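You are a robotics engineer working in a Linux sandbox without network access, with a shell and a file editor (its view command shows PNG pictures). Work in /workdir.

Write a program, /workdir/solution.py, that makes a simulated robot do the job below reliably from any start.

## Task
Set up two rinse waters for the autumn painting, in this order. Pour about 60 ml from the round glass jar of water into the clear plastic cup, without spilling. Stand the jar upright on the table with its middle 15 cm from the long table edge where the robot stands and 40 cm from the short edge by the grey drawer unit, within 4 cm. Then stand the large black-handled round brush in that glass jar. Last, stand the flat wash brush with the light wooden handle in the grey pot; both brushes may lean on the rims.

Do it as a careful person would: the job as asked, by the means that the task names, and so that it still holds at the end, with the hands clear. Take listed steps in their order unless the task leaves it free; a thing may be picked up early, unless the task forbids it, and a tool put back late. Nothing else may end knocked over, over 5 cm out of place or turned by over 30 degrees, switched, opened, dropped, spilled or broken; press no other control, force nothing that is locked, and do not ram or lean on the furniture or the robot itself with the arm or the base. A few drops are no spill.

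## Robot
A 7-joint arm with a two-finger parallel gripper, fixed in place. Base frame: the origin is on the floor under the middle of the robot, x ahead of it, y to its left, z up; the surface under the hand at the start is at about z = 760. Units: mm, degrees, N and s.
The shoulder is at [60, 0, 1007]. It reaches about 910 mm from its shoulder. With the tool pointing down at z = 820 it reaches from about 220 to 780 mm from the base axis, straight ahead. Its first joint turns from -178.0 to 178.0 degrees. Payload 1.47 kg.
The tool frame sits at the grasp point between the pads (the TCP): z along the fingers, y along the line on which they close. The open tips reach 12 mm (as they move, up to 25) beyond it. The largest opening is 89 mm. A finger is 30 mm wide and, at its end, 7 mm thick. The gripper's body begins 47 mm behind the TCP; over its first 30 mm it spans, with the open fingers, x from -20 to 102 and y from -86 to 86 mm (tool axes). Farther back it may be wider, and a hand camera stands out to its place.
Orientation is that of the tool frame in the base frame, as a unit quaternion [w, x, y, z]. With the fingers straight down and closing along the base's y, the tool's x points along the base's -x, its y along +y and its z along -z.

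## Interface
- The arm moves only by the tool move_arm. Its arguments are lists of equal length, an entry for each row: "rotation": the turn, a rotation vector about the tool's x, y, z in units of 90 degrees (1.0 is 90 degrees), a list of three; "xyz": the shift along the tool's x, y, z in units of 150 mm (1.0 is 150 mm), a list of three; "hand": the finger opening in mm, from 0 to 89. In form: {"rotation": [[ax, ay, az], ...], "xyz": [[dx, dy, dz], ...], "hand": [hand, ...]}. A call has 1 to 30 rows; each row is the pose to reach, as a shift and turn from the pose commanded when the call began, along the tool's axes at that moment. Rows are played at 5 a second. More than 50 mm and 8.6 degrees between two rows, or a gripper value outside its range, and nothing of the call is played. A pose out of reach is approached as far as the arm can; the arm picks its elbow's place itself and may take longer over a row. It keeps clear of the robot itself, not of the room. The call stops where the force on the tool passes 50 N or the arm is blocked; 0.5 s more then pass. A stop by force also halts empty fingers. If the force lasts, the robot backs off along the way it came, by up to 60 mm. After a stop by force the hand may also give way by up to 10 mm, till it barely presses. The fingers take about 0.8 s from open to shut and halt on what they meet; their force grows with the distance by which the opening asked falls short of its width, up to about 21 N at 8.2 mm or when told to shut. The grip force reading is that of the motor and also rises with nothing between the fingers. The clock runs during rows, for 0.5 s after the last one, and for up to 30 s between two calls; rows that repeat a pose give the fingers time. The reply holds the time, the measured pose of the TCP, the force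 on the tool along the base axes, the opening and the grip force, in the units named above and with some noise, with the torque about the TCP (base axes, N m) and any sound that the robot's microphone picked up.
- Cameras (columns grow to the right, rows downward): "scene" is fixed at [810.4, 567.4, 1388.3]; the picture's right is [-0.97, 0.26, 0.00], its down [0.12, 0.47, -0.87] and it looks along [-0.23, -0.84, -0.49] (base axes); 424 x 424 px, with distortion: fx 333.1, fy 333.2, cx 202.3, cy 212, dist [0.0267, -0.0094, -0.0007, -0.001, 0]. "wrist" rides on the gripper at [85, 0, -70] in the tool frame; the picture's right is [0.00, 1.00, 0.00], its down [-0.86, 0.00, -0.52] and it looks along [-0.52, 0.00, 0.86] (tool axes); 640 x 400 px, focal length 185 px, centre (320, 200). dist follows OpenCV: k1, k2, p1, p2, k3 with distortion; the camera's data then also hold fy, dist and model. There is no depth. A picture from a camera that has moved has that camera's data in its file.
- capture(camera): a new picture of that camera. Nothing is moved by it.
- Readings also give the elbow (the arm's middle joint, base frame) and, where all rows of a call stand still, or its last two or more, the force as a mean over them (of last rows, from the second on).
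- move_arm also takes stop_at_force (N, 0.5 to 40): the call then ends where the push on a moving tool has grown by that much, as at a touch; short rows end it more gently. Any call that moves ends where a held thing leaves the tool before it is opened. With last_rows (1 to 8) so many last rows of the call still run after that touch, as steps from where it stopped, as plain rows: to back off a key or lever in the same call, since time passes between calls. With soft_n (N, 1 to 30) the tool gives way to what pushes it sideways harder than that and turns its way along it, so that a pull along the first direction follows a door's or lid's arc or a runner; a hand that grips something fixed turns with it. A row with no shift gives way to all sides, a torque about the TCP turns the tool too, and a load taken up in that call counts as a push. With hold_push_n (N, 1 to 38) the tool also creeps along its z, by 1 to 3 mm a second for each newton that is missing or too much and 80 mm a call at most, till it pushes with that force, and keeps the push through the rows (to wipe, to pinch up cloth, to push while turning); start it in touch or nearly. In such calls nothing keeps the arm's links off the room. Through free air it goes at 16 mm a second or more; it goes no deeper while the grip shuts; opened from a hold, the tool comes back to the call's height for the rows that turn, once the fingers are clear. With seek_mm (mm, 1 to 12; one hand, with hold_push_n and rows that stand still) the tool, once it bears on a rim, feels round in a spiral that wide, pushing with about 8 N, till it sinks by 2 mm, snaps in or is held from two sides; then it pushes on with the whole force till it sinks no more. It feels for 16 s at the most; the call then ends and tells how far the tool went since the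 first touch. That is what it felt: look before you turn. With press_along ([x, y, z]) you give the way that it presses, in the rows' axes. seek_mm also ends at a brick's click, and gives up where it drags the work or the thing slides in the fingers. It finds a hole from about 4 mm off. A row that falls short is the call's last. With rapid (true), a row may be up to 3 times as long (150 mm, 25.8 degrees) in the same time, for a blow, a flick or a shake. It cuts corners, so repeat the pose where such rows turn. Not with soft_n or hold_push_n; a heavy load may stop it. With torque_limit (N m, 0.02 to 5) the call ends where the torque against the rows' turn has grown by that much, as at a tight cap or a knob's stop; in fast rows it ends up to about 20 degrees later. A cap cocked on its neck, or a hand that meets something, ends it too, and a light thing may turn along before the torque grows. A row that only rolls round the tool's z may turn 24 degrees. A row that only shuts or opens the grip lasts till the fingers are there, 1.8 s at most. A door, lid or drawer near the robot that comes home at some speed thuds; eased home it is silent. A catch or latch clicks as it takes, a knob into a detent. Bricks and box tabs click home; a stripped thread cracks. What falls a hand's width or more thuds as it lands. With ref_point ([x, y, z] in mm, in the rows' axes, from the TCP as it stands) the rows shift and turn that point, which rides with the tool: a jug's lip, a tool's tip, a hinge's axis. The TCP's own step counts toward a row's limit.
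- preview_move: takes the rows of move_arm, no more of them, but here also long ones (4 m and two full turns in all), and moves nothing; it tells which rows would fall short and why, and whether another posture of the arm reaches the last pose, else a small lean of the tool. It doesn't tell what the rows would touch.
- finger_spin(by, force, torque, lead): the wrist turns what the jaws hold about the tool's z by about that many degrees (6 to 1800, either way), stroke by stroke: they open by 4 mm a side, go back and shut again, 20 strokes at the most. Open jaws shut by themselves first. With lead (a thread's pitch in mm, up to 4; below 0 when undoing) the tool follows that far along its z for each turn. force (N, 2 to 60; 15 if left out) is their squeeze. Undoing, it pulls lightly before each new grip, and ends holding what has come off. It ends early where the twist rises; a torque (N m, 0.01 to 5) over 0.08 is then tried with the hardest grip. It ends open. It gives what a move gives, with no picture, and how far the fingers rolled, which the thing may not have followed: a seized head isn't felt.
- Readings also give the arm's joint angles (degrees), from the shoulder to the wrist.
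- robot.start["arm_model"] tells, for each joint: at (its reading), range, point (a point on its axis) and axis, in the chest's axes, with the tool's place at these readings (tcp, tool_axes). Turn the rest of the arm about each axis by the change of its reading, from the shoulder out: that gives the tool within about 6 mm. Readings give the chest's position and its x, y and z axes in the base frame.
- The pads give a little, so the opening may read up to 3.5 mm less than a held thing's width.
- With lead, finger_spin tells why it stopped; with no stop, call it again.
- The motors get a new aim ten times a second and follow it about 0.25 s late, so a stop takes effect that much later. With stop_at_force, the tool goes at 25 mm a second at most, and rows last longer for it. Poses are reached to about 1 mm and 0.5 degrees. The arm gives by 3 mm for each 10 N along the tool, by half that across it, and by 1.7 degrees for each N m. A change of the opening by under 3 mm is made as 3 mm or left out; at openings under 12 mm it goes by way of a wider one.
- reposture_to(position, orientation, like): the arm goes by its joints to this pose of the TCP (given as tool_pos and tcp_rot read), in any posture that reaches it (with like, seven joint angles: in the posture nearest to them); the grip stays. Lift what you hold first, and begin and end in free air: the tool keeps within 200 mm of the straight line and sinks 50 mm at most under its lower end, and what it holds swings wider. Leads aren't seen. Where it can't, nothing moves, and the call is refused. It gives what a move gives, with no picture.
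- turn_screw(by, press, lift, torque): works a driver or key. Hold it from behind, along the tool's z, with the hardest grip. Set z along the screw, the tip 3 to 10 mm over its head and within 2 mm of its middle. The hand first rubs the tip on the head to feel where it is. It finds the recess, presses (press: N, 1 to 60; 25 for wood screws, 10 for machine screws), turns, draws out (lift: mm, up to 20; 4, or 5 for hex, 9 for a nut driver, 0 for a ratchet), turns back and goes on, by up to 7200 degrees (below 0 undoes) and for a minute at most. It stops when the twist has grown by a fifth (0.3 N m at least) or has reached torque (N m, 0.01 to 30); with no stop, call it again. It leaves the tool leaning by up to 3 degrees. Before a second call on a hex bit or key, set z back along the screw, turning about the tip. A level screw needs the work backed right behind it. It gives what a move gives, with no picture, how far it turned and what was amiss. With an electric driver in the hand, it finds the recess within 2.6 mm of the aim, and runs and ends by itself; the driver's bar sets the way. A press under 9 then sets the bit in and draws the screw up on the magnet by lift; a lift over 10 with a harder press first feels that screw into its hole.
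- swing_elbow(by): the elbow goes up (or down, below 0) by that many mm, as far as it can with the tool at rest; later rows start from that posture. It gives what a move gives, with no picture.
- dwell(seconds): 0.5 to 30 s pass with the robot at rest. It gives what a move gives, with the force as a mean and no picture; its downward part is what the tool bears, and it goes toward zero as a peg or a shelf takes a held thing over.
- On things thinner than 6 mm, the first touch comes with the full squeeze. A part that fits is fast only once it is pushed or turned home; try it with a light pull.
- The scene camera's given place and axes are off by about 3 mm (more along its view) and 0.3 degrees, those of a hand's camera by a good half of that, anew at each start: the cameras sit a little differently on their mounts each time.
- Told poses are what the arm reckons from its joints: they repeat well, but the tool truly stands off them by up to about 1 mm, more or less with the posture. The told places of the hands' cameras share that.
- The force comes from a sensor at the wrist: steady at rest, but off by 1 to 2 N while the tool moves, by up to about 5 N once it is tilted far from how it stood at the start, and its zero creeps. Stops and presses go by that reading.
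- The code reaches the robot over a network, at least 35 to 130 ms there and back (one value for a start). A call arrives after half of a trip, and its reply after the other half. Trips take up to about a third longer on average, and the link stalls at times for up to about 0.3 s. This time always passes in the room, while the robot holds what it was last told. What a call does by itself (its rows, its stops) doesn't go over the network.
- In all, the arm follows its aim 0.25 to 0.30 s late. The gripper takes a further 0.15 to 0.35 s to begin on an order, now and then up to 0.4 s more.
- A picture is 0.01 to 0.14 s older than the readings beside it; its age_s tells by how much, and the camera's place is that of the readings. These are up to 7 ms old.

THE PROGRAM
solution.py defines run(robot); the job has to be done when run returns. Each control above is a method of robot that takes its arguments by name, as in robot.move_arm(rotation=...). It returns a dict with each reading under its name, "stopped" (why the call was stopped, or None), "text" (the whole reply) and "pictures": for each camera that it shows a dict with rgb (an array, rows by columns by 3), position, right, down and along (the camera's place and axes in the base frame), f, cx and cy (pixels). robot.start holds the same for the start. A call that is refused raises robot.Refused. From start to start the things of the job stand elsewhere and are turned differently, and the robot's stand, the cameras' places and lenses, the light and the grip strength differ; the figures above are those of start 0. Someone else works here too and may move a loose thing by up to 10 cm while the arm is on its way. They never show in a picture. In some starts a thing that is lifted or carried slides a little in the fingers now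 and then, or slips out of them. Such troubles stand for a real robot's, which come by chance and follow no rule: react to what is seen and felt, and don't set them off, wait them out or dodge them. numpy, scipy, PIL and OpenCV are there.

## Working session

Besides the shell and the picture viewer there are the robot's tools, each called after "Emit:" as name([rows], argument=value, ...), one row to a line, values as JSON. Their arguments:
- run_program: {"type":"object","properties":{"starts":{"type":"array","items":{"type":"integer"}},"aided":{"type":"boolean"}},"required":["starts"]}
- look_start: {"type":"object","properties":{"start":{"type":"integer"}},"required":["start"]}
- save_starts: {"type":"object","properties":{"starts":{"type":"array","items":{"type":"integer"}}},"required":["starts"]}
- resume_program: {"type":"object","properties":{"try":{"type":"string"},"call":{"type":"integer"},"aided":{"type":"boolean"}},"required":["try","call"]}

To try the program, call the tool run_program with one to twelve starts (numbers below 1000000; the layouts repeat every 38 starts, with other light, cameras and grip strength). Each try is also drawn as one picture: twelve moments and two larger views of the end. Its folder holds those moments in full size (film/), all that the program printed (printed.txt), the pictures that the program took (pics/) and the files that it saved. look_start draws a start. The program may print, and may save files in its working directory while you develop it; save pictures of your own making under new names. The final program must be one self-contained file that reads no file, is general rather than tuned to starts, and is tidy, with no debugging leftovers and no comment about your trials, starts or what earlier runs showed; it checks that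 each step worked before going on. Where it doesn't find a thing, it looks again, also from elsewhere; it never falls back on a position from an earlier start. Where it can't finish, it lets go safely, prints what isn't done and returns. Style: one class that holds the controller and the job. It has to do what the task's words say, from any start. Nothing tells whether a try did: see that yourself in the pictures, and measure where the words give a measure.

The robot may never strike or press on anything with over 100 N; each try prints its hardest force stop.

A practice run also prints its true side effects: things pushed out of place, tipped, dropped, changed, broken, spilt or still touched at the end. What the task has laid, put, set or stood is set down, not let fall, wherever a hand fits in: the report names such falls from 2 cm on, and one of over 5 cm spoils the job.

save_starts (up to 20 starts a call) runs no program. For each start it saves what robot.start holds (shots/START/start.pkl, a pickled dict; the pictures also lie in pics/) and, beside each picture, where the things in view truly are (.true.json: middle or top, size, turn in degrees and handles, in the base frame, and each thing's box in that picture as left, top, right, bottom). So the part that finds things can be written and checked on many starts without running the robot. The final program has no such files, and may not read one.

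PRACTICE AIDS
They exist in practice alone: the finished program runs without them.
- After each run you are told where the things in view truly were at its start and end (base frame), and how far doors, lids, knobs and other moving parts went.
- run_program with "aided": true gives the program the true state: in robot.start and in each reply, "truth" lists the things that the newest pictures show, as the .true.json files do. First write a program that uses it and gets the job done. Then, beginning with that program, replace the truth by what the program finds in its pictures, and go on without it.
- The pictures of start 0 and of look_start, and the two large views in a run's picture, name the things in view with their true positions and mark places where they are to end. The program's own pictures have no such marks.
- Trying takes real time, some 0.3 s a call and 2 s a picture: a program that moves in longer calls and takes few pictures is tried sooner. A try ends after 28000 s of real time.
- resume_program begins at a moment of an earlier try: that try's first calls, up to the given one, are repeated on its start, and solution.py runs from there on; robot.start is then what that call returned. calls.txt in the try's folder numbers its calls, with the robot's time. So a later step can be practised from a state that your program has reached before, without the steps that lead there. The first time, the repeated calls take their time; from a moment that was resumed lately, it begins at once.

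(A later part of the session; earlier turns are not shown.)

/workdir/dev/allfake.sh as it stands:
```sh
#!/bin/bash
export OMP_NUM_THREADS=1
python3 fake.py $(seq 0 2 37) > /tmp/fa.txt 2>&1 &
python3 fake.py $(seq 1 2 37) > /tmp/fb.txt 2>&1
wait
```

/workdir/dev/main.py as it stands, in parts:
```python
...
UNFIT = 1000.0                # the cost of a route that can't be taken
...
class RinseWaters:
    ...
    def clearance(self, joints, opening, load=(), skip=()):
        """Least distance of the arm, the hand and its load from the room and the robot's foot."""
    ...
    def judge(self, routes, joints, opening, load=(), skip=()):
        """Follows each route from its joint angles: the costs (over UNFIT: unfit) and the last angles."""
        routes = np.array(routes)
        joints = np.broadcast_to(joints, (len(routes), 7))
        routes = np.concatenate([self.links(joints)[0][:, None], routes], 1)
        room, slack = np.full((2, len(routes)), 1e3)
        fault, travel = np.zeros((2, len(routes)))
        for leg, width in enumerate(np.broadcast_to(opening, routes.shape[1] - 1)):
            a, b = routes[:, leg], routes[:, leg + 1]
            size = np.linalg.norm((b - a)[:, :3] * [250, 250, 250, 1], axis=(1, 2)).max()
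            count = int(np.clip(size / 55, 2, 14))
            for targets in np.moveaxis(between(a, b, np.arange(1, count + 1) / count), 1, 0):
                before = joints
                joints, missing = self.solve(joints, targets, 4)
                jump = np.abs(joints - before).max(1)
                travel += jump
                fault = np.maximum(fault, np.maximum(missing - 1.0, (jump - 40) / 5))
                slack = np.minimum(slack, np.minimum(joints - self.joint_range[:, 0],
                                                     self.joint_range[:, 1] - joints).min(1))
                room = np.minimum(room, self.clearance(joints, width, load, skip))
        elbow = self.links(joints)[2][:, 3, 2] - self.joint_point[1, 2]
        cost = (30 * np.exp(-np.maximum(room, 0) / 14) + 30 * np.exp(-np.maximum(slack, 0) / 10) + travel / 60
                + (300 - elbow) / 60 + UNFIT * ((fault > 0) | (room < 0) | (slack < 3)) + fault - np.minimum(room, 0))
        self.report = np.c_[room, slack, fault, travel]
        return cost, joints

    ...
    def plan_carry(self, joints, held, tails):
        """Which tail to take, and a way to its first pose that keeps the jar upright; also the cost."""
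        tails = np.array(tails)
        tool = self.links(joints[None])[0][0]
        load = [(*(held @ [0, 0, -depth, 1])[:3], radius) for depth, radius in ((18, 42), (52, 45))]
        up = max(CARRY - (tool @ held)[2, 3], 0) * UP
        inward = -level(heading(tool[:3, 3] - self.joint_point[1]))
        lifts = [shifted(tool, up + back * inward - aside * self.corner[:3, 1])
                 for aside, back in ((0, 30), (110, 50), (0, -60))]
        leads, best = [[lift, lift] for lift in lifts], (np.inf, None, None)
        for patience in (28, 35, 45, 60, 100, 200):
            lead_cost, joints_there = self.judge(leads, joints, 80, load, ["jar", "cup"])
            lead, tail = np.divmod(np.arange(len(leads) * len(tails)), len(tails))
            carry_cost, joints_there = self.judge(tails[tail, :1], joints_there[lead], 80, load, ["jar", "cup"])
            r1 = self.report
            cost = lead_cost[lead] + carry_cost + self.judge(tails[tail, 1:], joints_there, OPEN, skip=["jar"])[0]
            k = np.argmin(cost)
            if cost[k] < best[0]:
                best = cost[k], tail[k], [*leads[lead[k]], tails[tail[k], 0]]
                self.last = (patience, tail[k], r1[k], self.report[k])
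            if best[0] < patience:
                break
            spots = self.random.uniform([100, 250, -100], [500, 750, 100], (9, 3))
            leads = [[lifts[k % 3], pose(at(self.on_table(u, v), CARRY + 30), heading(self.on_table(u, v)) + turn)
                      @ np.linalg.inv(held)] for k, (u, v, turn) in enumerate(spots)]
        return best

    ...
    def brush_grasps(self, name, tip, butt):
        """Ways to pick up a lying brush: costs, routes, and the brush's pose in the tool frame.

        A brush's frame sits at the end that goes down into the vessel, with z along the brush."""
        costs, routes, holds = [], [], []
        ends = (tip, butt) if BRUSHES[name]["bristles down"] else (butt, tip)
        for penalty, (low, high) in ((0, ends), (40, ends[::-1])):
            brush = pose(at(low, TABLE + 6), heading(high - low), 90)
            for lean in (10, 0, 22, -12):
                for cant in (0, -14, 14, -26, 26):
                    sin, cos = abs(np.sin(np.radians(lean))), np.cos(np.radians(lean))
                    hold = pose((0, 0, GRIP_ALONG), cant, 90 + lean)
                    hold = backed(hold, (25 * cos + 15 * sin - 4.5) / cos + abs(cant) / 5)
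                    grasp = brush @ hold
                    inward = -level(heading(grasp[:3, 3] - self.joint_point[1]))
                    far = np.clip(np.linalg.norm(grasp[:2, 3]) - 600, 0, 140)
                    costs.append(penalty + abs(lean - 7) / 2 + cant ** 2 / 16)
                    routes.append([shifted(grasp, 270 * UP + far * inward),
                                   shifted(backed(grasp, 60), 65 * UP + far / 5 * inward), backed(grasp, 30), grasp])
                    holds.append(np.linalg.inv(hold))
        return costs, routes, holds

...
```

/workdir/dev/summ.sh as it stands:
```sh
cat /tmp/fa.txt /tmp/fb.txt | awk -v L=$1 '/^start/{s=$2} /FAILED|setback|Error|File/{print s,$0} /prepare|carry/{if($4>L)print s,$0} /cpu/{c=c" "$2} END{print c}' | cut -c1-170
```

```bash
cd /workdir/dev; grep -A22 '^start 22$' /tmp/fa.txt | cut -c1-200; grep -A16 '^start 7$' /tmp/fb.txt | cut -c1-200;  grep -A9 '^start 19$' /tmp/fb.txt | cut -c1-200; grep -A16 '^start 13$' /tmp/fb.txt | cut -c1-200; grep -A14 '^start 6$' /tmp/fa.txt | cut -c1-200
```

```text
start 22
  [0 t=0] prepare 15.8 extra 0.0 entry 10.5 False [137.3  17.7   0.    0. ] [ -93.6  -16.6   46.8   97.3 -152.5  -74.3  141.3]
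  [2 t=4] prepare 12.2 extra 0.0 entry 12.0 False [152.6  58.8   0.    0. ] [-70.7  -3.1  -7.2 106.2  23.1  73.2 -84. ]
  [4 t=8] prepare 16.0 extra 13.3 entry 1.7 True [66.  41.3  0.   0. ] [ -52.   -25.6    4.9  123.7   20.2   96.2 -128.2]
  [6 t=11] prepare 3.2 extra 0.0 entry 2.6 True [144.  42.   0.   0.] [-58.2  -6.4  47.3 123.   28.8  23.  -32.1]
  [8 t=13] prepare 28.2 extra 2.0 entry 1.7 True [53.2 48.8  0.  65.2] [-13.5  69.2  15.4  61.2  35.8 -15.8 -46.2]
  [20 t=22] carry 18.5 28 18 [108.6  30.9   0.  154.4] [52.7 13.8  0.  61. ]
  [37 t=45] carry 12.4 28 15 [120.3  36.8   0.   55.7] [64.2 36.1  0.  37.3]
  [46 t=58] prepare 14.5 extra 0.0 entry 11.7 False [146.6  24.7   0.    0. ] [  61.2  -26.3  -32.1  127.6  150.3  -57.4 -138.2]
  [49 t=63] prepare 25.4 extra 1.5 entry 9.9 False [13.4 32.3  0.  42.8] [  28.1   15.6  -27.4  132.7   30.2   35.5 -105.3]
  [56 t=72] touch True [ 0. -0.  6.]
  [61 t=76] prepare 6.3 extra 0.0 entry 2.6 True [39.8 32.5  0.  35.2] [ 16.5   1.1 -30.9 126.2 -44.4  88.9 -43.6]
  [67 t=83] seat True [ 0.  -0.  -7.2]
  [72 t=86] prepare 3.2 extra 0.0 entry 2.5 True [159.6  71.5   0.    0. ] [-21.   20.4 -48.1  92.3  39.1  68.5 -79.2]
  [75 t=90] prepare 39.1 extra 21.8 entry 8.1 False [32.7 32.4  0.  52. ] [ -57.8   72.5   22.1   39.8  -18.1   52.5 -142.6]
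  [82 t=99] touch True [ 0. -0.  6.]
setback: no clear way was found
  [88 t=104] prepare 2.9 extra 0.0 entry 2.4 True [155.5  71.    0.    0. ] [-77.7  15.2  19.5  94.   16.8  60.6 -66.2]
  [91 t=108] prepare 34.2 extra 21.8 entry 3.2 True [32.7 32.1  0.  52. ] [ -57.5   72.4   21.2   39.8  -17.1   52.4 -142.9]
  [98 t=116] touch True [ 0. -0.  6.]
setback: no clear way was found
  [104 t=121] prepare 2.9 extra 0.0 entry 2.4 True [155.5  71.    0.    0. ] [-76.7  15.1  18.3  94.   17.2  60.7 -66.5]
  [107 t=125] prepare 34.2 extra 21.8 entry 3.2 True [32.7 31.8  0.  52. ] [ -57.2   72.3   20.4   39.9  -16.2   52.3 -143.2]
start 7
  [0 t=0] prepare 13.1 extra 0.0 entry 11.3 False [103.1  36.7   0.    0. ] [ 15.7 -45.8 -27.  128.3 -21.2  69.1   5.2]
  [2 t=4] prepare 8.0 extra 0.0 entry 4.2 True [104.4  29.    0.    0. ] [  9.9 -61.8 -43.5 136.  -30.1  74.2 -19.5]
  [4 t=5] prepare 15.5 extra 0.0 entry 9.6 False [141.4  19.7   0.    0. ] [ 78.1 -58.5 -13.5 145.3 -33.2  84.8  71. ]
  [6 t=9] prepare 6.6 extra 0.0 entry 6.0 True [212.1  54.9   0.    0. ] [ 120.1  -19.6 -102.8  109.6  -51.4   32.8   45.7]
  [8 t=12] prepare 33.1 extra 0.0 entry 2.6 True [58.8 22.7  0.  86.9] [ 141.1  -56.7 -128.9   95.  -151.7   23.8  113.4]
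  [20 t=19] carry 23.6 35 6 [ 65.7  18.8   0.  158.3] [52.7 16.6  0.  74.6]
  [38 t=45] carry 8.5 28 2 [78.8 24.2  0.  42.9] [64.2 37.1  0.  47.6]
  [47 t=58] prepare 5.6 extra 0.0 entry 3.7 True [184.4  36.4   0.    0. ] [114.6 -44.4 -56.7 128.6 -59.   75.7  77.8]
  [50 t=63] prepare 23.0 extra 1.5 entry 4.7 True [13.4 35.1  0.  30.1] [137.5 -75.2 -97.8 109.1 -75.1  68.5 -18.6]
  [57 t=70] touch True [-0. -0.  6.]
  [62 t=75] prepare 15.8 extra 0.0 entry 5.3 True [23.6 24.8  0.  31.9] [ 55.  -53.3 -81.1 132.6   0.9  75.6  77.6]
  [68 t=84] seat True [-0.   0.  -7.2]
  [73 t=87] prepare 7.4 extra 0.0 entry 4.4 True [154.5  45.1   0.    0. ] [ 56.4 -66.  -66.6 119.9 -58.9  73.5   3.3]
  [76 t=92] prepare 25.4 extra 9.5 entry 4.5 True [23.3 35.5  0.  30.4] [ 113.4  -80.5 -101.8   62.2  -88.    82.4  -97.7]
  [83 t=100] touch True [ 0. -0.  6.]
setback: no clear way was found
start 19
  [0 t=0] prepare 19.0 extra 0.0 entry 13.7 False [137.3  17.6   0.    0. ] [ -93.7  -16.6   46.8   97.3 -152.5  -74.4  141.3]
  [2 t=4] prepare 10.9 extra 0.0 entry 5.9 True [157.8  18.    0.    0. ] [ -98.6   -2.3   22.1  104.  -155.8  -74.    97.6]
  [4 t=6] prepare 23.5 extra 8.3 entry 13.9 False [152.8  35.8   0.    0. ] [ 74.4 -32.6  -8.2 129.2 -24.7  94.2 118.5]
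  [6 t=10] prepare 4.0 extra 0.0 entry 3.2 True [205.3  43.5   0.    0. ] [ 87.4 -24.3 -74.7 121.5 -55.6  32.8  44.9]
  [8 t=12] prepare 37.7 extra 1.1 entry 3.3 True [44.8 24.2  0.  62.9] [ 117.6  -73.1 -111.7  101.6 -150.8   23.    85.6]
  [20 t=20] carry 24.6 28 17 [72.  17.7  0.  77.9] [ 33.5  16.7   0.  104.9]
  [36 t=41] carry 1043.2 45 1 [112.9  37.7   0.   79.7] [53.8 33.4  0.  50.4]
FAILED Setback('no clear way was found for the jar')
   cpu 6.4 sim 41
start 13
  [0 t=0] prepare 12.8 extra 0.0 entry 11.0 False [102.9  36.7   0.    0. ] [ 15.7 -45.8 -27.  128.3 -21.2  69.1   5.1]
  [2 t=4] prepare 5.3 extra 0.0 entry 3.5 True [172.   60.8   0.    0. ] [ 34.2 -49.8 -80.   93.9 -32.3  79.2 -47.2]
  [4 t=7] prepare 16.7 extra 8.3 entry 4.5 True [128.9  31.6   0.    0. ] [ 18.4 -67.7 -43.4 133.4 -20.4  91.9 -59.7]
  [6 t=9] prepare 3.6 extra 0.0 entry 3.1 True [170.6  43.6   0.    0. ] [ 60.2  -9.2 -74.  121.4   5.6  21.5 -21.2]
  [8 t=11] prepare 34.8 extra 4.0 entry 7.8 False [41.2 31.9  0.  91.1] [-13.7  86.1  14.2  30.3 -41.1   2.9  26. ]
  [20 t=21] carry 13.0 28 2 [111.  40.   0. 149.] [56.7 22.4  0.  79.8]
  [37 t=44] carry 29.5 35 11 [ 87.9   7.2   0.  137.6] [54.2 25.9  0.  48.8]
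  [47 t=63] prepare 15.9 extra 0.0 entry 13.3 False [137.4  27.8   0.    0. ] [  72.9  -38.5  -42.7  130.4  138.   -64.2 -133.5]
  [50 t=68] prepare 25.2 extra 1.5 entry 9.9 False [13.4 32.8  0.  41.4] [   9.3   14.7  -15.2  132.2   24.2   35.6 -107.3]
  [57 t=77] touch True [ 0. -0.  6.]
  [62 t=81] prepare 7.4 extra 0.0 entry 2.9 True [36.6 31.3  0.  32.9] [ -3.4  12.7 -21.8 112.5 -38.3  92.1 -44.5]
  [68 t=88] seat True [ 0.  -0.  -7.2]
  [73 t=92] prepare 3.8 extra 0.0 entry 2.8 True [192.   69.1   0.    0. ] [-43.2  26.3 -27.3  79.2  35.   70.9 -77.1]
  [76 t=95] prepare 63.5 extra 53.8 entry 0.8 True [26.3 54.9  0.  45.7] [-53.2  63.1 -22.8  57.5  30.6  47.3 -79.4]
  [83 t=101] touch True [-0. -0.  6.]
  [88 t=106] prepare 8.5 extra 0.0 entry 2.0 True [25.  52.8  0.  39. ] [-28.   19.5 -43.7 112.2 -49.8  29.  -80.2]
start 6
  [0 t=0] prepare 13.2 extra 0.0 entry 10.6 True [47.2 36.   0.   0. ] [ -1.3 -41.2 -17.3 129.   -9.2  66.   -5.1]
  [2 t=5] prepare 12.0 extra 4.2 entry 4.8 True [89.2 33.6  0.   0. ] [  3.8 -58.2 -45.8 131.4 -19.1  81.9 -54.4]
  [4 t=7] prepare 16.4 extra 0.0 entry 12.0 False [131.7  23.1   0.    0. ] [ 94.8 -53.  -13.2 141.9 -33.5  89.   86.9]
  [6 t=11] prepare 5.8 extra 0.0 entry 4.9 True [220.5  49.7   0.    0. ] [110.9 -29.  -81.7 115.3 -67.5  45.   61.2]
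  [8 t=13] prepare 50.1 extra 0.0 entry 2.1 True [41.2 17.3  0.  69.1] [ 157.7  -83.2 -122.7   51.  -121.7   17.    65.7]
  [20 t=21] carry 34.6 35 7 [71.1 18.3  0.  24.4] [52.7  6.1  0.  75.7]
  [37 t=43] carry 15.7 28 1 [102.4  18.6   0.   56.7] [39.7 25.8  0.  47.3]
  [46 t=58] prepare 7.0 extra 0.0 entry 5.4 True [204.8  36.4   0.    0. ] [117.6 -36.7 -53.1 128.6 -52.8  73.6  83.8]
  [49 t=63] prepare 22.3 extra 1.5 entry 4.4 True [13.4 32.9  0.  33.1] [ 142.1  -67.1 -101.5  115.3  -71.2   60.7  -10.7]
  [56 t=71] touch True [-0. -0.  6.]
  [61 t=75] prepare 10.4 extra 0.0 entry 4.5 True [39.8 26.4  0.  33.5] [ 67.  -44.9 -82.4 129.1   1.8  91.9  61.3]
  [67 t=84] seat True [-0.   0.  -7.2]
  [72 t=87] prepare 9.8 extra 0.0 entry 5.4 True [153.7  32.9   0.    0. ] [ 48.8 -74.  -57.6 132.1 -59.4  78.7   9.1]
  [75 t=91] prepare 20.7 extra 1.5 entry 2.7 True [11.4 50.   0.  25.3] [ 112.3  -54.6 -120.7   95.2  -62.8   65.6  112.5]
```

```bash
cd /workdir/dev; python3 - <<'E'
s=open('main.py').read()
s=s.replace('''        room, slack = np.full((2, len(routes)), 1e3)
''','''        room, slack = np.full((2, len(routes)), 1e3)
        least_room = np.minimum(self.clearance(joints, np.ravel(opening)[0], load, skip) - 2, 0)
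''')
s=s.replace('''        cost = (30 * np.exp(-np.maximum(room, 0) / 14) + 30 * np.exp(-np.maximum(slack, 0) / 10) + travel / 60
                + (300 - elbow) / 60 + UNFIT * ((fault > 0) | (room < 0) | (slack < 3)) + fault - np.minimum(room, 0))
''','''        cost = (30 * np.exp(-np.maximum(room, 0) / 14) + 30 * np.exp(-np.maximum(slack, 0) / 10) + travel / 60
                + (300 - elbow) / 80 + np.sum((joints[:, ::2] / 110) ** 2, 1) + fault - np.minimum(room, 0)
                + UNFIT * ((fault > 0) | (room < least_room) | (slack < 3)))
''')
s=s.replace("((0, 30), (110, 50), (0, -60))]","((0, 0), (110, 50), (0, -60))]")
s=s.replace("for lean in (10, 0, 22, -12):","for lean in (10, 3, 20):").replace("(40, ends[::-1])","(30, ends[::-1])").replace("abs(lean - 7) / 2","abs(lean - 10) / 2")
s=s.replace("sin, cos = abs(np.sin(np.radians(lean))), np","sin, cos = np.sin(np.radians(lean)), np")
s=s.replace("for patience in (28, 35, 45, 60, 100, 200):","for patience in (30, 40, 50, 60, 100, 200):")
open('main.py','w').write(s)
E
time ./allfake.sh; bash summ.sh 45
```

```text
0   [8 t=13] prepare 45.9 extra 5.2 entry 4.1 True [14.6 30.8  0.  78.9] [  5.8  87.2 -38.7  26.9 121.5  36.4 -93.5]
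6   [8 t=13] prepare 48.8 extra 0.0 entry 1.5 True [41.2 47.7  0.  70.9] [  6.   70.1  -8.1  60.2 -23.5 -13.6  28.7]
6   [37 t=44] carry 59.1 100 4 [ 98.   13.1   0.  110.8] [18.9  3.9  0.  50.9]
10   [8 t=12] prepare 64.7 extra 19.5 entry 8.5 False [41.2 33.3  0.  93.2] [-1.  84.7  0.8 33.2 -3.2  0.1  2.3]
28   [36 t=42] carry 48.4 60 18 [109.   26.3   0.   99.8] [24.4 17.4  0.  42.8]
30   [8 t=13] prepare 61.9 extra 23.1 entry 2.2 True [61.6 32.9  0.  84.2] [-12.1  85.1  26.9  34.9  -7.7   2.1 -22.8]
30   [36 t=43] carry 57.8 60 11 [105.5  12.9   0.  152.2] [25.2  3.2  0.  80. ]
34   [8 t=14] prepare 49.0 extra 2.0 entry 2.5 True [ 21.2  36.1   0.  114.9] [  0.1  81.9   6.9  37.3 -36.4  -1.1  28.2]
34   [37 t=45] carry 55.4 40 16 [105.1   8.7   0.   54. ] [28.2  6.5  0.  62.8]
1   [8 t=11] prepare 45.8 extra 0.0 entry 4.4 True [58.6 23.1  0.  66.1] [-22.3  51.9  17.1 100.   11.4 -33.9 -21.3]
13   [76 t=94] prepare 52.6 extra 42.2 entry 1.4 True [26.3 54.9  0.  45.7] [-53.2  63.1 -22.8  57.5  30.6  47.3 -79.4]
19   [8 t=12] prepare 55.2 extra 4.2 entry 13.3 False [44.2 39.7  0.  92. ] [-31.9  49.7  25.  110.2 -32.4 -32.9  -4.8]
23   [8 t=12] prepare 50.2 extra 1.1 entry 3.8 True [41.1 28.1  0.  88.2] [ 10.4  89.9 -40.5  23.3  93.4  17.8 -56.5]
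31   [8 t=12] prepare 62.6 extra 0.0 entry 7.5 False [41.7 27.7  0.  61.9] [ -5.6  54.   -6.7  93.8  -5.3 -29.8   9.3]
31   [20 t=23] carry 56.8 60 6 [19.8  6.4  0.  88. ] [32.8  9.3  0.  65.7]
37   [8 t=12] prepare 46.3 extra 4.2 entry 8.8 False [38.8 43.5  0.  53.9] [ 10.6  74.5 -35.5  47.2 110.1  47.9 -97. ]
 9.8 11.7 22.0 34.3 7.6 8.1 9.2 8.3 7.6 9.9 10.0 8.2 7.6 7.4 9.3 10.7 8.5 10.6 7.9 21.6 9.0 6.9 7.8 9.7 12.9 8.6 8.0 7.5 32.9 6.9 23.3 10.6 10.2 7.6 28.2 6.5 8.0 15.0
real	4m2.137s
user	7m26.898s
sys	0m1.671s
```

```bash
cd /workdir; cat > solution.py <<'E'
import sys; sys.path.insert(0,'/workdir/dev')
from aided import run
E
```

```text
(no output)
```

Emit:
run_program(starts=[0,1,2,7], aided=true)

```text
start 0: the program crashed; ended at 198 s after 138 calls; force stops 0; side effects: none; picture: runs/009_start0/film.png
truly, at the start (base frame, mm): glass water jar middle [943.0, 16.0, 808.0], turned 151.0 degrees; clear plastic cup middle [377.0, -277.0, 808.0], turned -123.0 degrees; painting table front top [325.0, 80.0, 760.0], turned -90.0 degrees; large round brush middle [517.0, -75.0, 766.0], turned 82.0 degrees; flat wash brush middle [580.0, -650.0, 766.0], turned 86.0 degrees; grey brush pot middle [328.0, -712.0, 820.0], turned 7.0 degrees; colour swatch panel middle [520.0, -440.0, 762.0], turned -93.0 degrees
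truly, at the end (base frame, mm): glass water jar middle [340.0, -405.0, 808.0], turned 140.0 degrees; clear plastic cup middle [377.0, -277.0, 808.0], turned -123.0 degrees; painting table front top [325.0, 80.0, 760.0], turned -90.0 degrees; large round brush middle [314.0, -423.0, 866.0], turned 38.0 degrees; flat wash brush middle [587.0, -700.0, 766.0], turned 85.0 degrees; grey brush pot middle [328.0, -712.0, 820.0], turned 7.0 degrees; colour swatch panel middle [520.0, -440.0, 762.0], turned -93.0 degrees; water spray bottle trigger middle [709.0, -701.0, 940.0], turned to -0.0 degrees (shut 0.0, open 20.0); rigger brush middle [490.0, -650.0, 763.0], turned 88.0 degrees; fine round brush middle [532.0, -648.0, 763.0], turned 93.0 degrees; blue wash dish middle [690.0, -450.0, 781.0], turned -90.0 degrees; sponge middle [700.0, -580.0, 776.0]; water spray bottle middle [720.0, -730.0, 872.0], turned -70.0 degrees; yellow wash dish middle [810.0, -450.0, 781.0], turned -90.0 degrees
truly, parts that move: easel top clamp slides from 0 (shut) to 85 (open) mm: -0 at the start, -0 to -0 on the way, -0 at the end; easel prop turns from 0 (shut) to -30 (open) degrees: 0.2 at the start, 0.2 to 0.2 on the way, 0.2 at the end; easel frame turns from 33 (shut) to 60 (open) degrees: 33.2 at the start, 33.2 to 33.2 on the way, 33.2 at the end; water spray bottle trigger turns from 0 (shut) to 20 (open) degrees: -0 at the start, -0 to -0 on the way, -0 at the end; dial turns from 0 (shut) to 355 (open) degrees: 0 at the start, 0 to 0 on the way, 0 at the end
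.5   10.1  125.1   27.    72.7 -100.2]
  [48 t=74] prepare 15.9 extra 0.0 entry 1.4 True [13.4 37.6  0.  42.9] [ -36.2   18.2   17.9  127.4    7.1   37.4 -106.9]
  [55 t=82] touch True [  0.2   0.4 -10.3]
setback: the brush is not in the fingers
  [59 t=88] prepare 12.1 extra 8.3 entry 2.1 True [116.7  39.8   0.    0. ] [-48.6 -15.4   7.9 125.2  26.4  72.5 -99.7]
  [62 t=91] prepare 15.9 extra 0.0 entry 1.4 True [13.4 37.6  0.  42.8] [ -35.2   18.1   16.9  127.4    7.6   37.4 -107.2]
  [69 t=99] touch True [-0.1  0.5  1.9]
  [74 t=104] prepare 7.2 extra 0.0 entry 2.9 True [34.9 47.6  0.  30.4] [-46.9  12.   15.6 113.7 -56.8  81.5 -52.8]
  [80 t=112] seat True [-0.6  1.4 -2.3]
  [85 t=117] prepare 8.3 extra 4.2 entry 2.7 True [172.7  81.8   0.    0. ] [-71.3  30.   12.6  73.9   8.4  58.2 -39.6]
  [88 t=122] prepare 22.2 extra 12.2 entry 2.4 True [32.6 48.4  0.  50.4] [-51.7  69.6   6.   42.5  -3.3  51.2  46.5]
setback: the brush is not where it was
  [96 t=134] prepare 8.5 extra 4.2 entry 2.9 True [162.2  81.7   0.    0. ] [-70.7  29.9  11.8  73.9   8.9  58.3 -39.9]
  [99 t=138] prepare 58.3 extra 47.2 entry 2.3 True [27.1 51.1  0.  52.5] [-53.6  66.9   4.7  54.8   1.6  26.4  44.4]
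  [106 t=148] touch True [ 0.9 -1.  -2.3]
setback: the brush is not in the fingers
  [110 t=154] prepare 8.5 extra 4.2 entry 2.9 True [162.2  81.8   0.    0. ] [-71.7  30.   13.2  74.    8.   58.2 -39.4]
  [113 t=159] prepare 58.3 extra 47.2 entry 2.4 True [27.1 51.   0.  52.7] [-53.5  67.    4.7  54.6   0.1  26.4  46.7]
  [120 t=169] touch True [ 0.9 -0.7 -2.1]
setback: the brush is not in the fingers
  [124 t=177] prepare 8.6 extra 4.2 entry 2.9 True [162.2  81.8   0.    0. ] [-72.   30.1  13.7  74.    7.7  58.2 -39.3]
  [127 t=181] prepare 58.4 extra 47.2 entry 2.4 True [27.1 50.9  0.  52.7] [-53.7  67.1   5.1  54.6  -0.5  26.4  47. ]
  [134 t=191] touch True [ 0.5 -0.3 -2.4]
setback: the brush is not in the fingers
Traceback (most recent call last):
  File "/workdir/dev/aided.py", line 37, in run
    try: job.run()
         ~~~~~~~^^
  File "/workdir/dev/main.py", line 627, in run
    self.attempt(self.stand_brush, name)
    ~~~~~~~~~~~~^^^^^^^^^^^^^^^^^^^^^^^^
  File "/workdir/dev/main.py", line 619, in attempt
    raise Setback("gave up")
main.Setback: gave up

start 1: the program ran to its end; ended at 160 s after 112 calls; force stops 0; side effects: none; picture: runs/009_start1/film.png
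truly, at the start (base frame, mm): glass water jar middle [787.0, -150.0, 808.0], turned -8.0 degrees; clear plastic cup middle [268.0, -50.0, 808.0], turned 116.0 degrees; painting table front top [325.0, 230.0, 760.0], turned -90.0 degrees; large round brush middle [517.0, 75.0, 766.0], turned 82.0 degrees; flat wash brush middle [448.0, -417.0, 766.0], turned -89.0 degrees; grey brush pot middle [285.0, -416.0, 820.0], turned 102.0 degrees; autumn painting middle [648.0, 347.0, 898.0], turned -90.0 degrees; easel frame middle [654.0, 334.0, 887.0], turned to 33.2 degrees (shut 33.0, open 60.0)
truly, at the end (base frame, mm): glass water jar middle [339.0, -256.0, 808.0], turned -101.0 degrees; clear plastic cup middle [268.0, -50.0, 808.0], turned 116.0 degrees; painting table front top [325.0, 230.0, 760.0], turned -90.0 degrees; large round brush middle [317.0, -279.0, 866.0], turned 45.0 degrees; flat wash brush middle [266.0, -425.0, 854.0], turned -150.0 degrees; grey brush pot middle [285.0, -416.0, 820.0], turned 102.0 degrees; rigger brush middle [490.0, -500.0, 763.0], turned 88.0 degrees; colour swatch panel middle [520.0, -290.0, 762.0], turned -93.0 degrees; fine round brush middle [535.0, -500.0, 763.0], turned 93.0 degrees
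truly, parts that move: easel frame turns from 33 (shut) to 60 (open) degrees: 33.2 at the start, 33.2 to 33.2 on the way, 33.2 at the end; water spray bottle trigger turns from 0 (shut) to 20 (open) degrees: -0 at the start, -0 to -0 on the way, -0 at the end; dial turns from 0 (shut) to 355 (open) degrees: 0 at the start, 0 to 0 on the way, 0 at the end
  [0 t=0] prepare 12.8 extra 0.0 entry 11.1 False [103.1  36.7   0.    0. ] [ 15.7 -45.8 -27.  128.3 -21.2  69.1   5.2]
  [2 t=4] prepare 5.7 extra 0.0 entry 3.6 True [149.4  59.7   0.    0. ] [ 24.7 -51.8 -70.9 105.3 -32.9  77.6 -42.5]
  [4 t=7] prepare 18.5 extra 8.3 entry 5.4 True [103.8  25.7   0.    0. ] [ 18.2 -71.2 -37.3 139.3 -17.5  90.9 -53.4]
  [6 t=9] prepare 5.6 extra 0.0 entry 4.6 True [161.2  40.6   0.    0. ] [ 44.6  -7.9 -53.7 124.4   2.8  19.9 -13.5]
  [8 t=12] prepare 43.3 extra 0.0 entry 4.3 True [58.6 23.   0.  62.6] [-19.6  51.3  12.8 100.3   8.6 -33.6 -15.9]
  [20 t=27] carry 32.8 30 15 [ 64.6  12.3   0.  165.7] [40.4 13.4  0.  86.9]
  [36 t=54] carry 35.0 50 3 [ 90.7  20.3   0.  127.4] [39.4 11.8  0.  50.3]
  [46 t=76] prepare 17.9 extra 4.2 entry 8.2 False [146.8  25.9   0.    0. ] [  71.2  -12.5  -33.6  119.9  149.1  -62.9 -104.9]
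  [49 t=80] prepare 24.7 extra 0.0 entry 10.0 False [13.4 31.7  0.  42.1] [ 10.6  13.9  -9.8 133.3  22.6  33.4 -99.9]
  [56 t=90] touch True [ -0.    1.3 -11.3]
setback: the brush is not in the fingers
  [60 t=96] prepare 16.1 extra 8.3 entry 4.1 True [64.5 24.5  0.   0. ] [  0.9 -32.5 -15.6 140.5  13.8  61.1 -68.8]
  [63 t=99] prepare 16.1 extra 0.0 entry 1.3 True [13.4 31.7  0.  42.1] [  11.3   14.   -10.6  133.3   22.9   33.5 -100.1]
  [70 t=107] touch True [ 0.8 -0.2  0.7]
  [75 t=112] prepare 6.3 extra 0.0 entry 3.0 True [44.3 33.   0.  33.1] [ -2.6   1.2 -11.8 125.7 -44.7  89.4 -43.7]
  [81 t=120] seat True [-0.   0.2 -1.3]
  [86 t=125] prepare 4.0 extra 0.0 entry 2.8 True [170.2  72.    0.    0. ] [-34.1  16.7 -31.4  93.   32.3  65.4 -75.5]
  [89 t=131] prepare 15.5 extra 0.0 entry 7.8 False [36.4 32.   0.  32.6] [ -59.6   46.8    9.6   77.8   -1.2   63.9 -142.9]
  [96 t=140] touch True [-0.  -0.3  1.2]
  [101 t=146] prepare 9.5 extra 0.0 entry 3.3 True [26.7 45.   0.  33.2] [-48.1   9.6   6.4 112.6 -45.7  80.6 -54.4]
  [107 t=155] seat True [-1.1 -0.1 -5.6]

start 2: the program ran to its end; ended at 207 s after 144 calls; force stops 0; side effects: water jar tipped; spilled 149 ml or g; something was spilt; picture: runs/009_start2/film.png
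truly, at the start (base frame, mm): glass water jar middle [764.0, -199.0, 808.0], turned 20.0 degrees; clear plastic cup middle [474.0, 86.0, 808.0], turned 140.0 degrees; painting table front top [375.0, 180.0, 760.0], turned -90.0 degrees; large round brush middle [567.0, 25.0, 766.0], turned 82.0 degrees; flat wash brush middle [648.0, -551.0, 766.0], turned 104.0 degrees; grey brush pot middle [306.0, -446.0, 820.0], turned -104.0 degrees; colour swatch panel middle [570.0, -340.0, 762.0], turned -93.0 degrees
truly, at the end (base frame, mm): glass water jar middle [336.0, -242.0, 801.0], turned -60.0 degrees; clear plastic cup middle [463.0, 130.0, 808.0], turned 140.0 degrees; painting table front top [375.0, 180.0, 760.0], turned -90.0 degrees; large round brush middle [441.0, -390.0, 766.0], turned -59.0 degrees; flat wash brush middle [325.0, -441.0, 854.0], turned 16.0 degrees; grey brush pot middle [306.0, -446.0, 820.0], turned -104.0 degrees; rigger brush middle [540.0, -550.0, 763.0], turned 88.0 degrees; colour swatch panel middle [570.0, -340.0, 762.0], turned -93.0 degrees; fine round brush middle [585.0, -550.0, 763.0], turned 93.0 degrees
truly, parts that move: water spray bottle trigger turns from 0 (shut) to 20 (open) degrees: -0 at the start, -0 to -0 on the way, -0 at the end; easel frame turns from 33 (shut) to 60 (open) degrees: 33.2 at the start, 33.2 to 33.2 on the way, 33.2 at the end; easel prop turns from 0 (shut) to -30 (open) degrees: 0.2 at the start, 0.2 to 0.2 on the way, 0.2 at the end; dial turns from 0 (shut) to 355 (open) degrees: 0 at the start, 0 to 0 on the way, 0 at the end
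 94.4 -128.5]
  [6 t=15] prepare 3.0 extra 0.0 entry 2.4 True [189.1  54.4   0.    0. ] [-41.5   7.5  28.3 110.6  15.3  23.6 -26.6]
  [8 t=18] prepare 24.4 extra 4.2 entry 3.4 True [53.9 44.4  0.  45.4] [ -40.5   47.5   26.1   89.2   91.2   22.9 -129.9]
  [20 t=30] carry 10.9 30 17 [104.3  41.2   0.   65.6] [52.8 31.9  0.  79.9]
  [36 t=57] carry 32.5 40 11 [85.4 25.9  0.  21.8] [ 6.5 24.   0.  50.6]
  [46 t=74] prepare 13.1 extra 8.3 entry 2.8 True [102.9  37.3   0.    0. ] [-55.8 -20.   28.5 127.7  34.5  68.8 -90.8]
  [49 t=77] prepare 15.8 extra 0.0 entry 1.6 True [13.4 43.2  0.  40.9] [-42.1  26.6  37.1 121.8  -9.5  36.9 -82.4]
  [56 t=85] touch True [-0.4  0.6 -9.8]
setback: the brush is not in the fingers
  [60 t=91] prepare 12.8 extra 8.3 entry 2.5 True [102.6  37.3   0.    0. ] [-56.9 -20.2  29.5 127.7  34.9  69.1 -91.1]
  [63 t=94] prepare 15.8 extra 0.0 entry 1.6 True [13.4 43.2  0.  40.9] [-41.9  26.5  37.  121.8  -9.3  36.9 -82.5]
  [70 t=103] touch True [0.  0.2 2.1]
  [75 t=108] prepare 6.7 extra 0.0 entry 2.9 True [43.  35.5  0.  33.9] [-57.    2.2  40.6 126.2 -55.9  79.  -51.1]
  !! call 79 stopped in row 8: the held thing left the tool; the commanded pose is now the measured one
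setback: the arm stopped: stopped in row 8: the held thing left the tool; the commanded pose is now the measured one
  [81 t=117] prepare 13.4 extra 8.3 entry 3.3 True [100.   36.9   0.    0. ] [-46.1 -18.6  20.3 128.1  31.4  67.1 -88.3]
  [84 t=122] prepare 63.4 extra 35.0 entry 10.9 False [27.3 12.8  0.  91.7] [  86.2   -8.8 -111.7  152.2  110.   -20.8  -79.2]
  [91 t=132] touch True [-0.1 -0.2  1. ]
  [96 t=137] prepare 18.8 extra 0.0 entry 11.4 True [66.3 24.3  0.  88.3] [-81.3 -14.9  51.9 131.6 148.6 -22.1  59.1]
  [102 t=148] seat False [-0.5 -0.1 -7.2]
  [107 t=152] prepare 10.8 extra 0.0 entry 9.1 False [187.   73.4   0.    0. ] [-65.1  29.8   8.3  72.3  16.7  66.6 -63.4]
  [110 t=157] prepare 14.6 extra 0.0 entry 2.6 True [19.9 45.4  0.  51.7] [-39.7  72.6   2.5  33.9  -9.2  65.7  40.1]
setback: the brush is not where it was
  [118 t=171] prepare 5.0 extra 0.0 entry 3.4 True [181.7  73.1   0.    0. ] [-63.3  29.7   5.8  72.2  18.1  66.9 -64.1]
  [121 t=176] prepare 11.4 extra 0.0 entry 2.6 True [27.9 45.2  0.  52. ] [-41.8  72.8   1.6  33.6  -7.9  65.5  37.3]
  [128 t=186] touch True [ 0.3 -0.4  3.3]
  [133 t=192] prepare 9.9 extra 0.0 entry 2.8 True [24.6 48.3  0.  32.1] [-65.6   9.8 -14.1 113.8  52.7  71.9  60.9]
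  [139 t=202] seat True [ 0.7  0.7 -3.9]

start 7: the program ran to its end; ended at 146 s after 108 calls; force stops 0; side effects: none; picture: runs/009_start7/film.png
truly, at the start (base frame, mm): glass water jar middle [777.0, 65.0, 808.0], turned -116.0 degrees; clear plastic cup middle [330.0, 197.0, 808.0], turned -44.0 degrees; painting table front top [375.0, 430.0, 760.0], turned -90.0 degrees; large round brush middle [567.0, 275.0, 766.0], turned 82.0 degrees; flat wash brush middle [631.0, -363.0, 766.0], turned -87.0 degrees; grey brush pot middle [458.0, -196.0, 820.0], turned -84.0 degrees; colour swatch panel middle [570.0, -90.0, 762.0], turned -93.0 degrees
truly, at the end (base frame, mm): glass water jar middle [390.0, -53.0, 808.0], turned -63.0 degrees; clear plastic cup middle [330.0, 197.0, 808.0], turned -44.0 degrees; painting table front top [375.0, 430.0, 760.0], turned -90.0 degrees; large round brush middle [381.0, -83.0, 866.0], turned 74.0 degrees; flat wash brush middle [468.0, -179.0, 854.0], turned -120.0 degrees; grey brush pot middle [458.0, -196.0, 820.0], turned -84.0 degrees; rigger brush middle [540.0, -300.0, 763.0], turned 88.0 degrees; colour swatch panel middle [570.0, -90.0, 762.0], turned -93.0 degrees; fine round brush middle [585.0, -300.0, 763.0], turned 93.0 degrees; water spray bottle trigger middle [759.0, -351.0, 940.0], turned to -0.0 degrees (shut 0.0, open 20.0); sponge middle [750.0, -230.0, 776.0]; blue wash dish middle [740.0, -100.0, 781.0], turned -90.0 degrees; water spray bottle middle [770.0, -380.0, 872.0], turned -70.0 degrees
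truly, parts that move: water spray bottle trigger turns from 0 (shut) to 20 (open) degrees: -0 at the start, -0 to -0 on the way, -0 at the end; easel frame turns from 33 (shut) to 60 (open) degrees: 33.2 at the start, 33.2 to 33.2 on the way, 33.2 at the end; dial turns from 0 (shut) to 355 (open) degrees: 0 at the start, 0 to 0 on the way, 0 at the end
  [0 t=0] prepare 13.0 extra 0.0 entry 11.3 False [103.1  36.7   0.    0. ] [ 15.7 -45.8 -27.  128.3 -21.2  69.1   5.2]
  [2 t=4] prepare 7.4 extra 0.0 entry 3.9 True [101.2  28.9   0.    0. ] [  8.8 -60.9 -43.2 136.1 -29.   73.6 -20.5]
  [4 t=6] prepare 16.0 extra 0.0 entry 9.1 False [105.9  17.3   0.    0. ] [ 31.5 -58.6  12.6 147.7  -4.   72.4  40.5]
  [6 t=8] prepare 7.3 extra 0.0 entry 6.9 True [167.7  52.1   0.    0. ] [ 14.2   5.   -4.  112.9 -16.9  22.5  23.6]
  [8 t=12] prepare 30.4 extra 2.2 entry 4.8 True [59.6 34.5  0.  61.7] [  18.8   41.9  -18.7   96.   131.4   29.9 -132.8]
  [20 t=26] carry 16.7 30 18 [113.   30.1   0.   73.5] [52.4 15.9  0.  80.9]
  [36 t=52] carry 44.2 30 15 [78.8 25.8  0.  24.2] [ 1.3 15.9  0.  58.5]
  [45 t=66] prepare 13.2 extra 0.0 entry 11.5 False [126.7  32.3   0.    0. ] [ 50.3 -19.8  -9.9 132.7 -23.4  51.1  52.8]
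  [48 t=72] prepare 16.7 extra 0.0 entry 2.8 True [13.4 50.9  0.  37.6] [ 37.1  27.7 -15.6 113.8  26.7  37.1 -79.6]
setback: the brush is not where it was
  [56 t=83] prepare 5.1 extra 0.0 entry 3.5 True [90.7 31.7  0.   0. ] [ 29.  -19.9   9.2 133.3 -14.5  48.9  46. ]
  [59 t=88] prepare 8.0 extra 0.0 entry 2.5 True [36.4 29.6  0.  43.2] [ 33.9  13.5  -9.6 135.1  23.1  28.  -77.5]
  [66 t=97] touch True [0.7 0.1 1.9]
  [71 t=102] prepare 7.7 extra 0.0 entry 3.4 True [43.7 27.1  0.  34.2] [ 28.3  -3.9  -7.1 130.9 -41.4  92.6 -39.8]
  [77 t=110] seat True [-0.4 -0.  -0.3]
  [82 t=114] prepare 3.0 extra 0.0 entry 2.0 True [139.   40.4   0.    0. ] [  9.6 -15.1 -46.6 124.6   3.9  47.5 -39.9]
  [85 t=118] prepare 42.1 extra 30.0 entry 2.6 True [20.4 66.4  0.  34.8] [ -6.4  45.  -24.5  88.2  11.5  45.5  55.6]
  [92 t=128] touch True [-0.2 -0.7  2.1]
  [97 t=134] prepare 8.9 extra 0.0 entry 2.3 True [25.9 40.2  0.  35.4] [-10.7   4.3 -37.  120.1  47.3  79.8  53.2]
  [103 t=142] seat True [-0.7 -0.2 -4.7]
```

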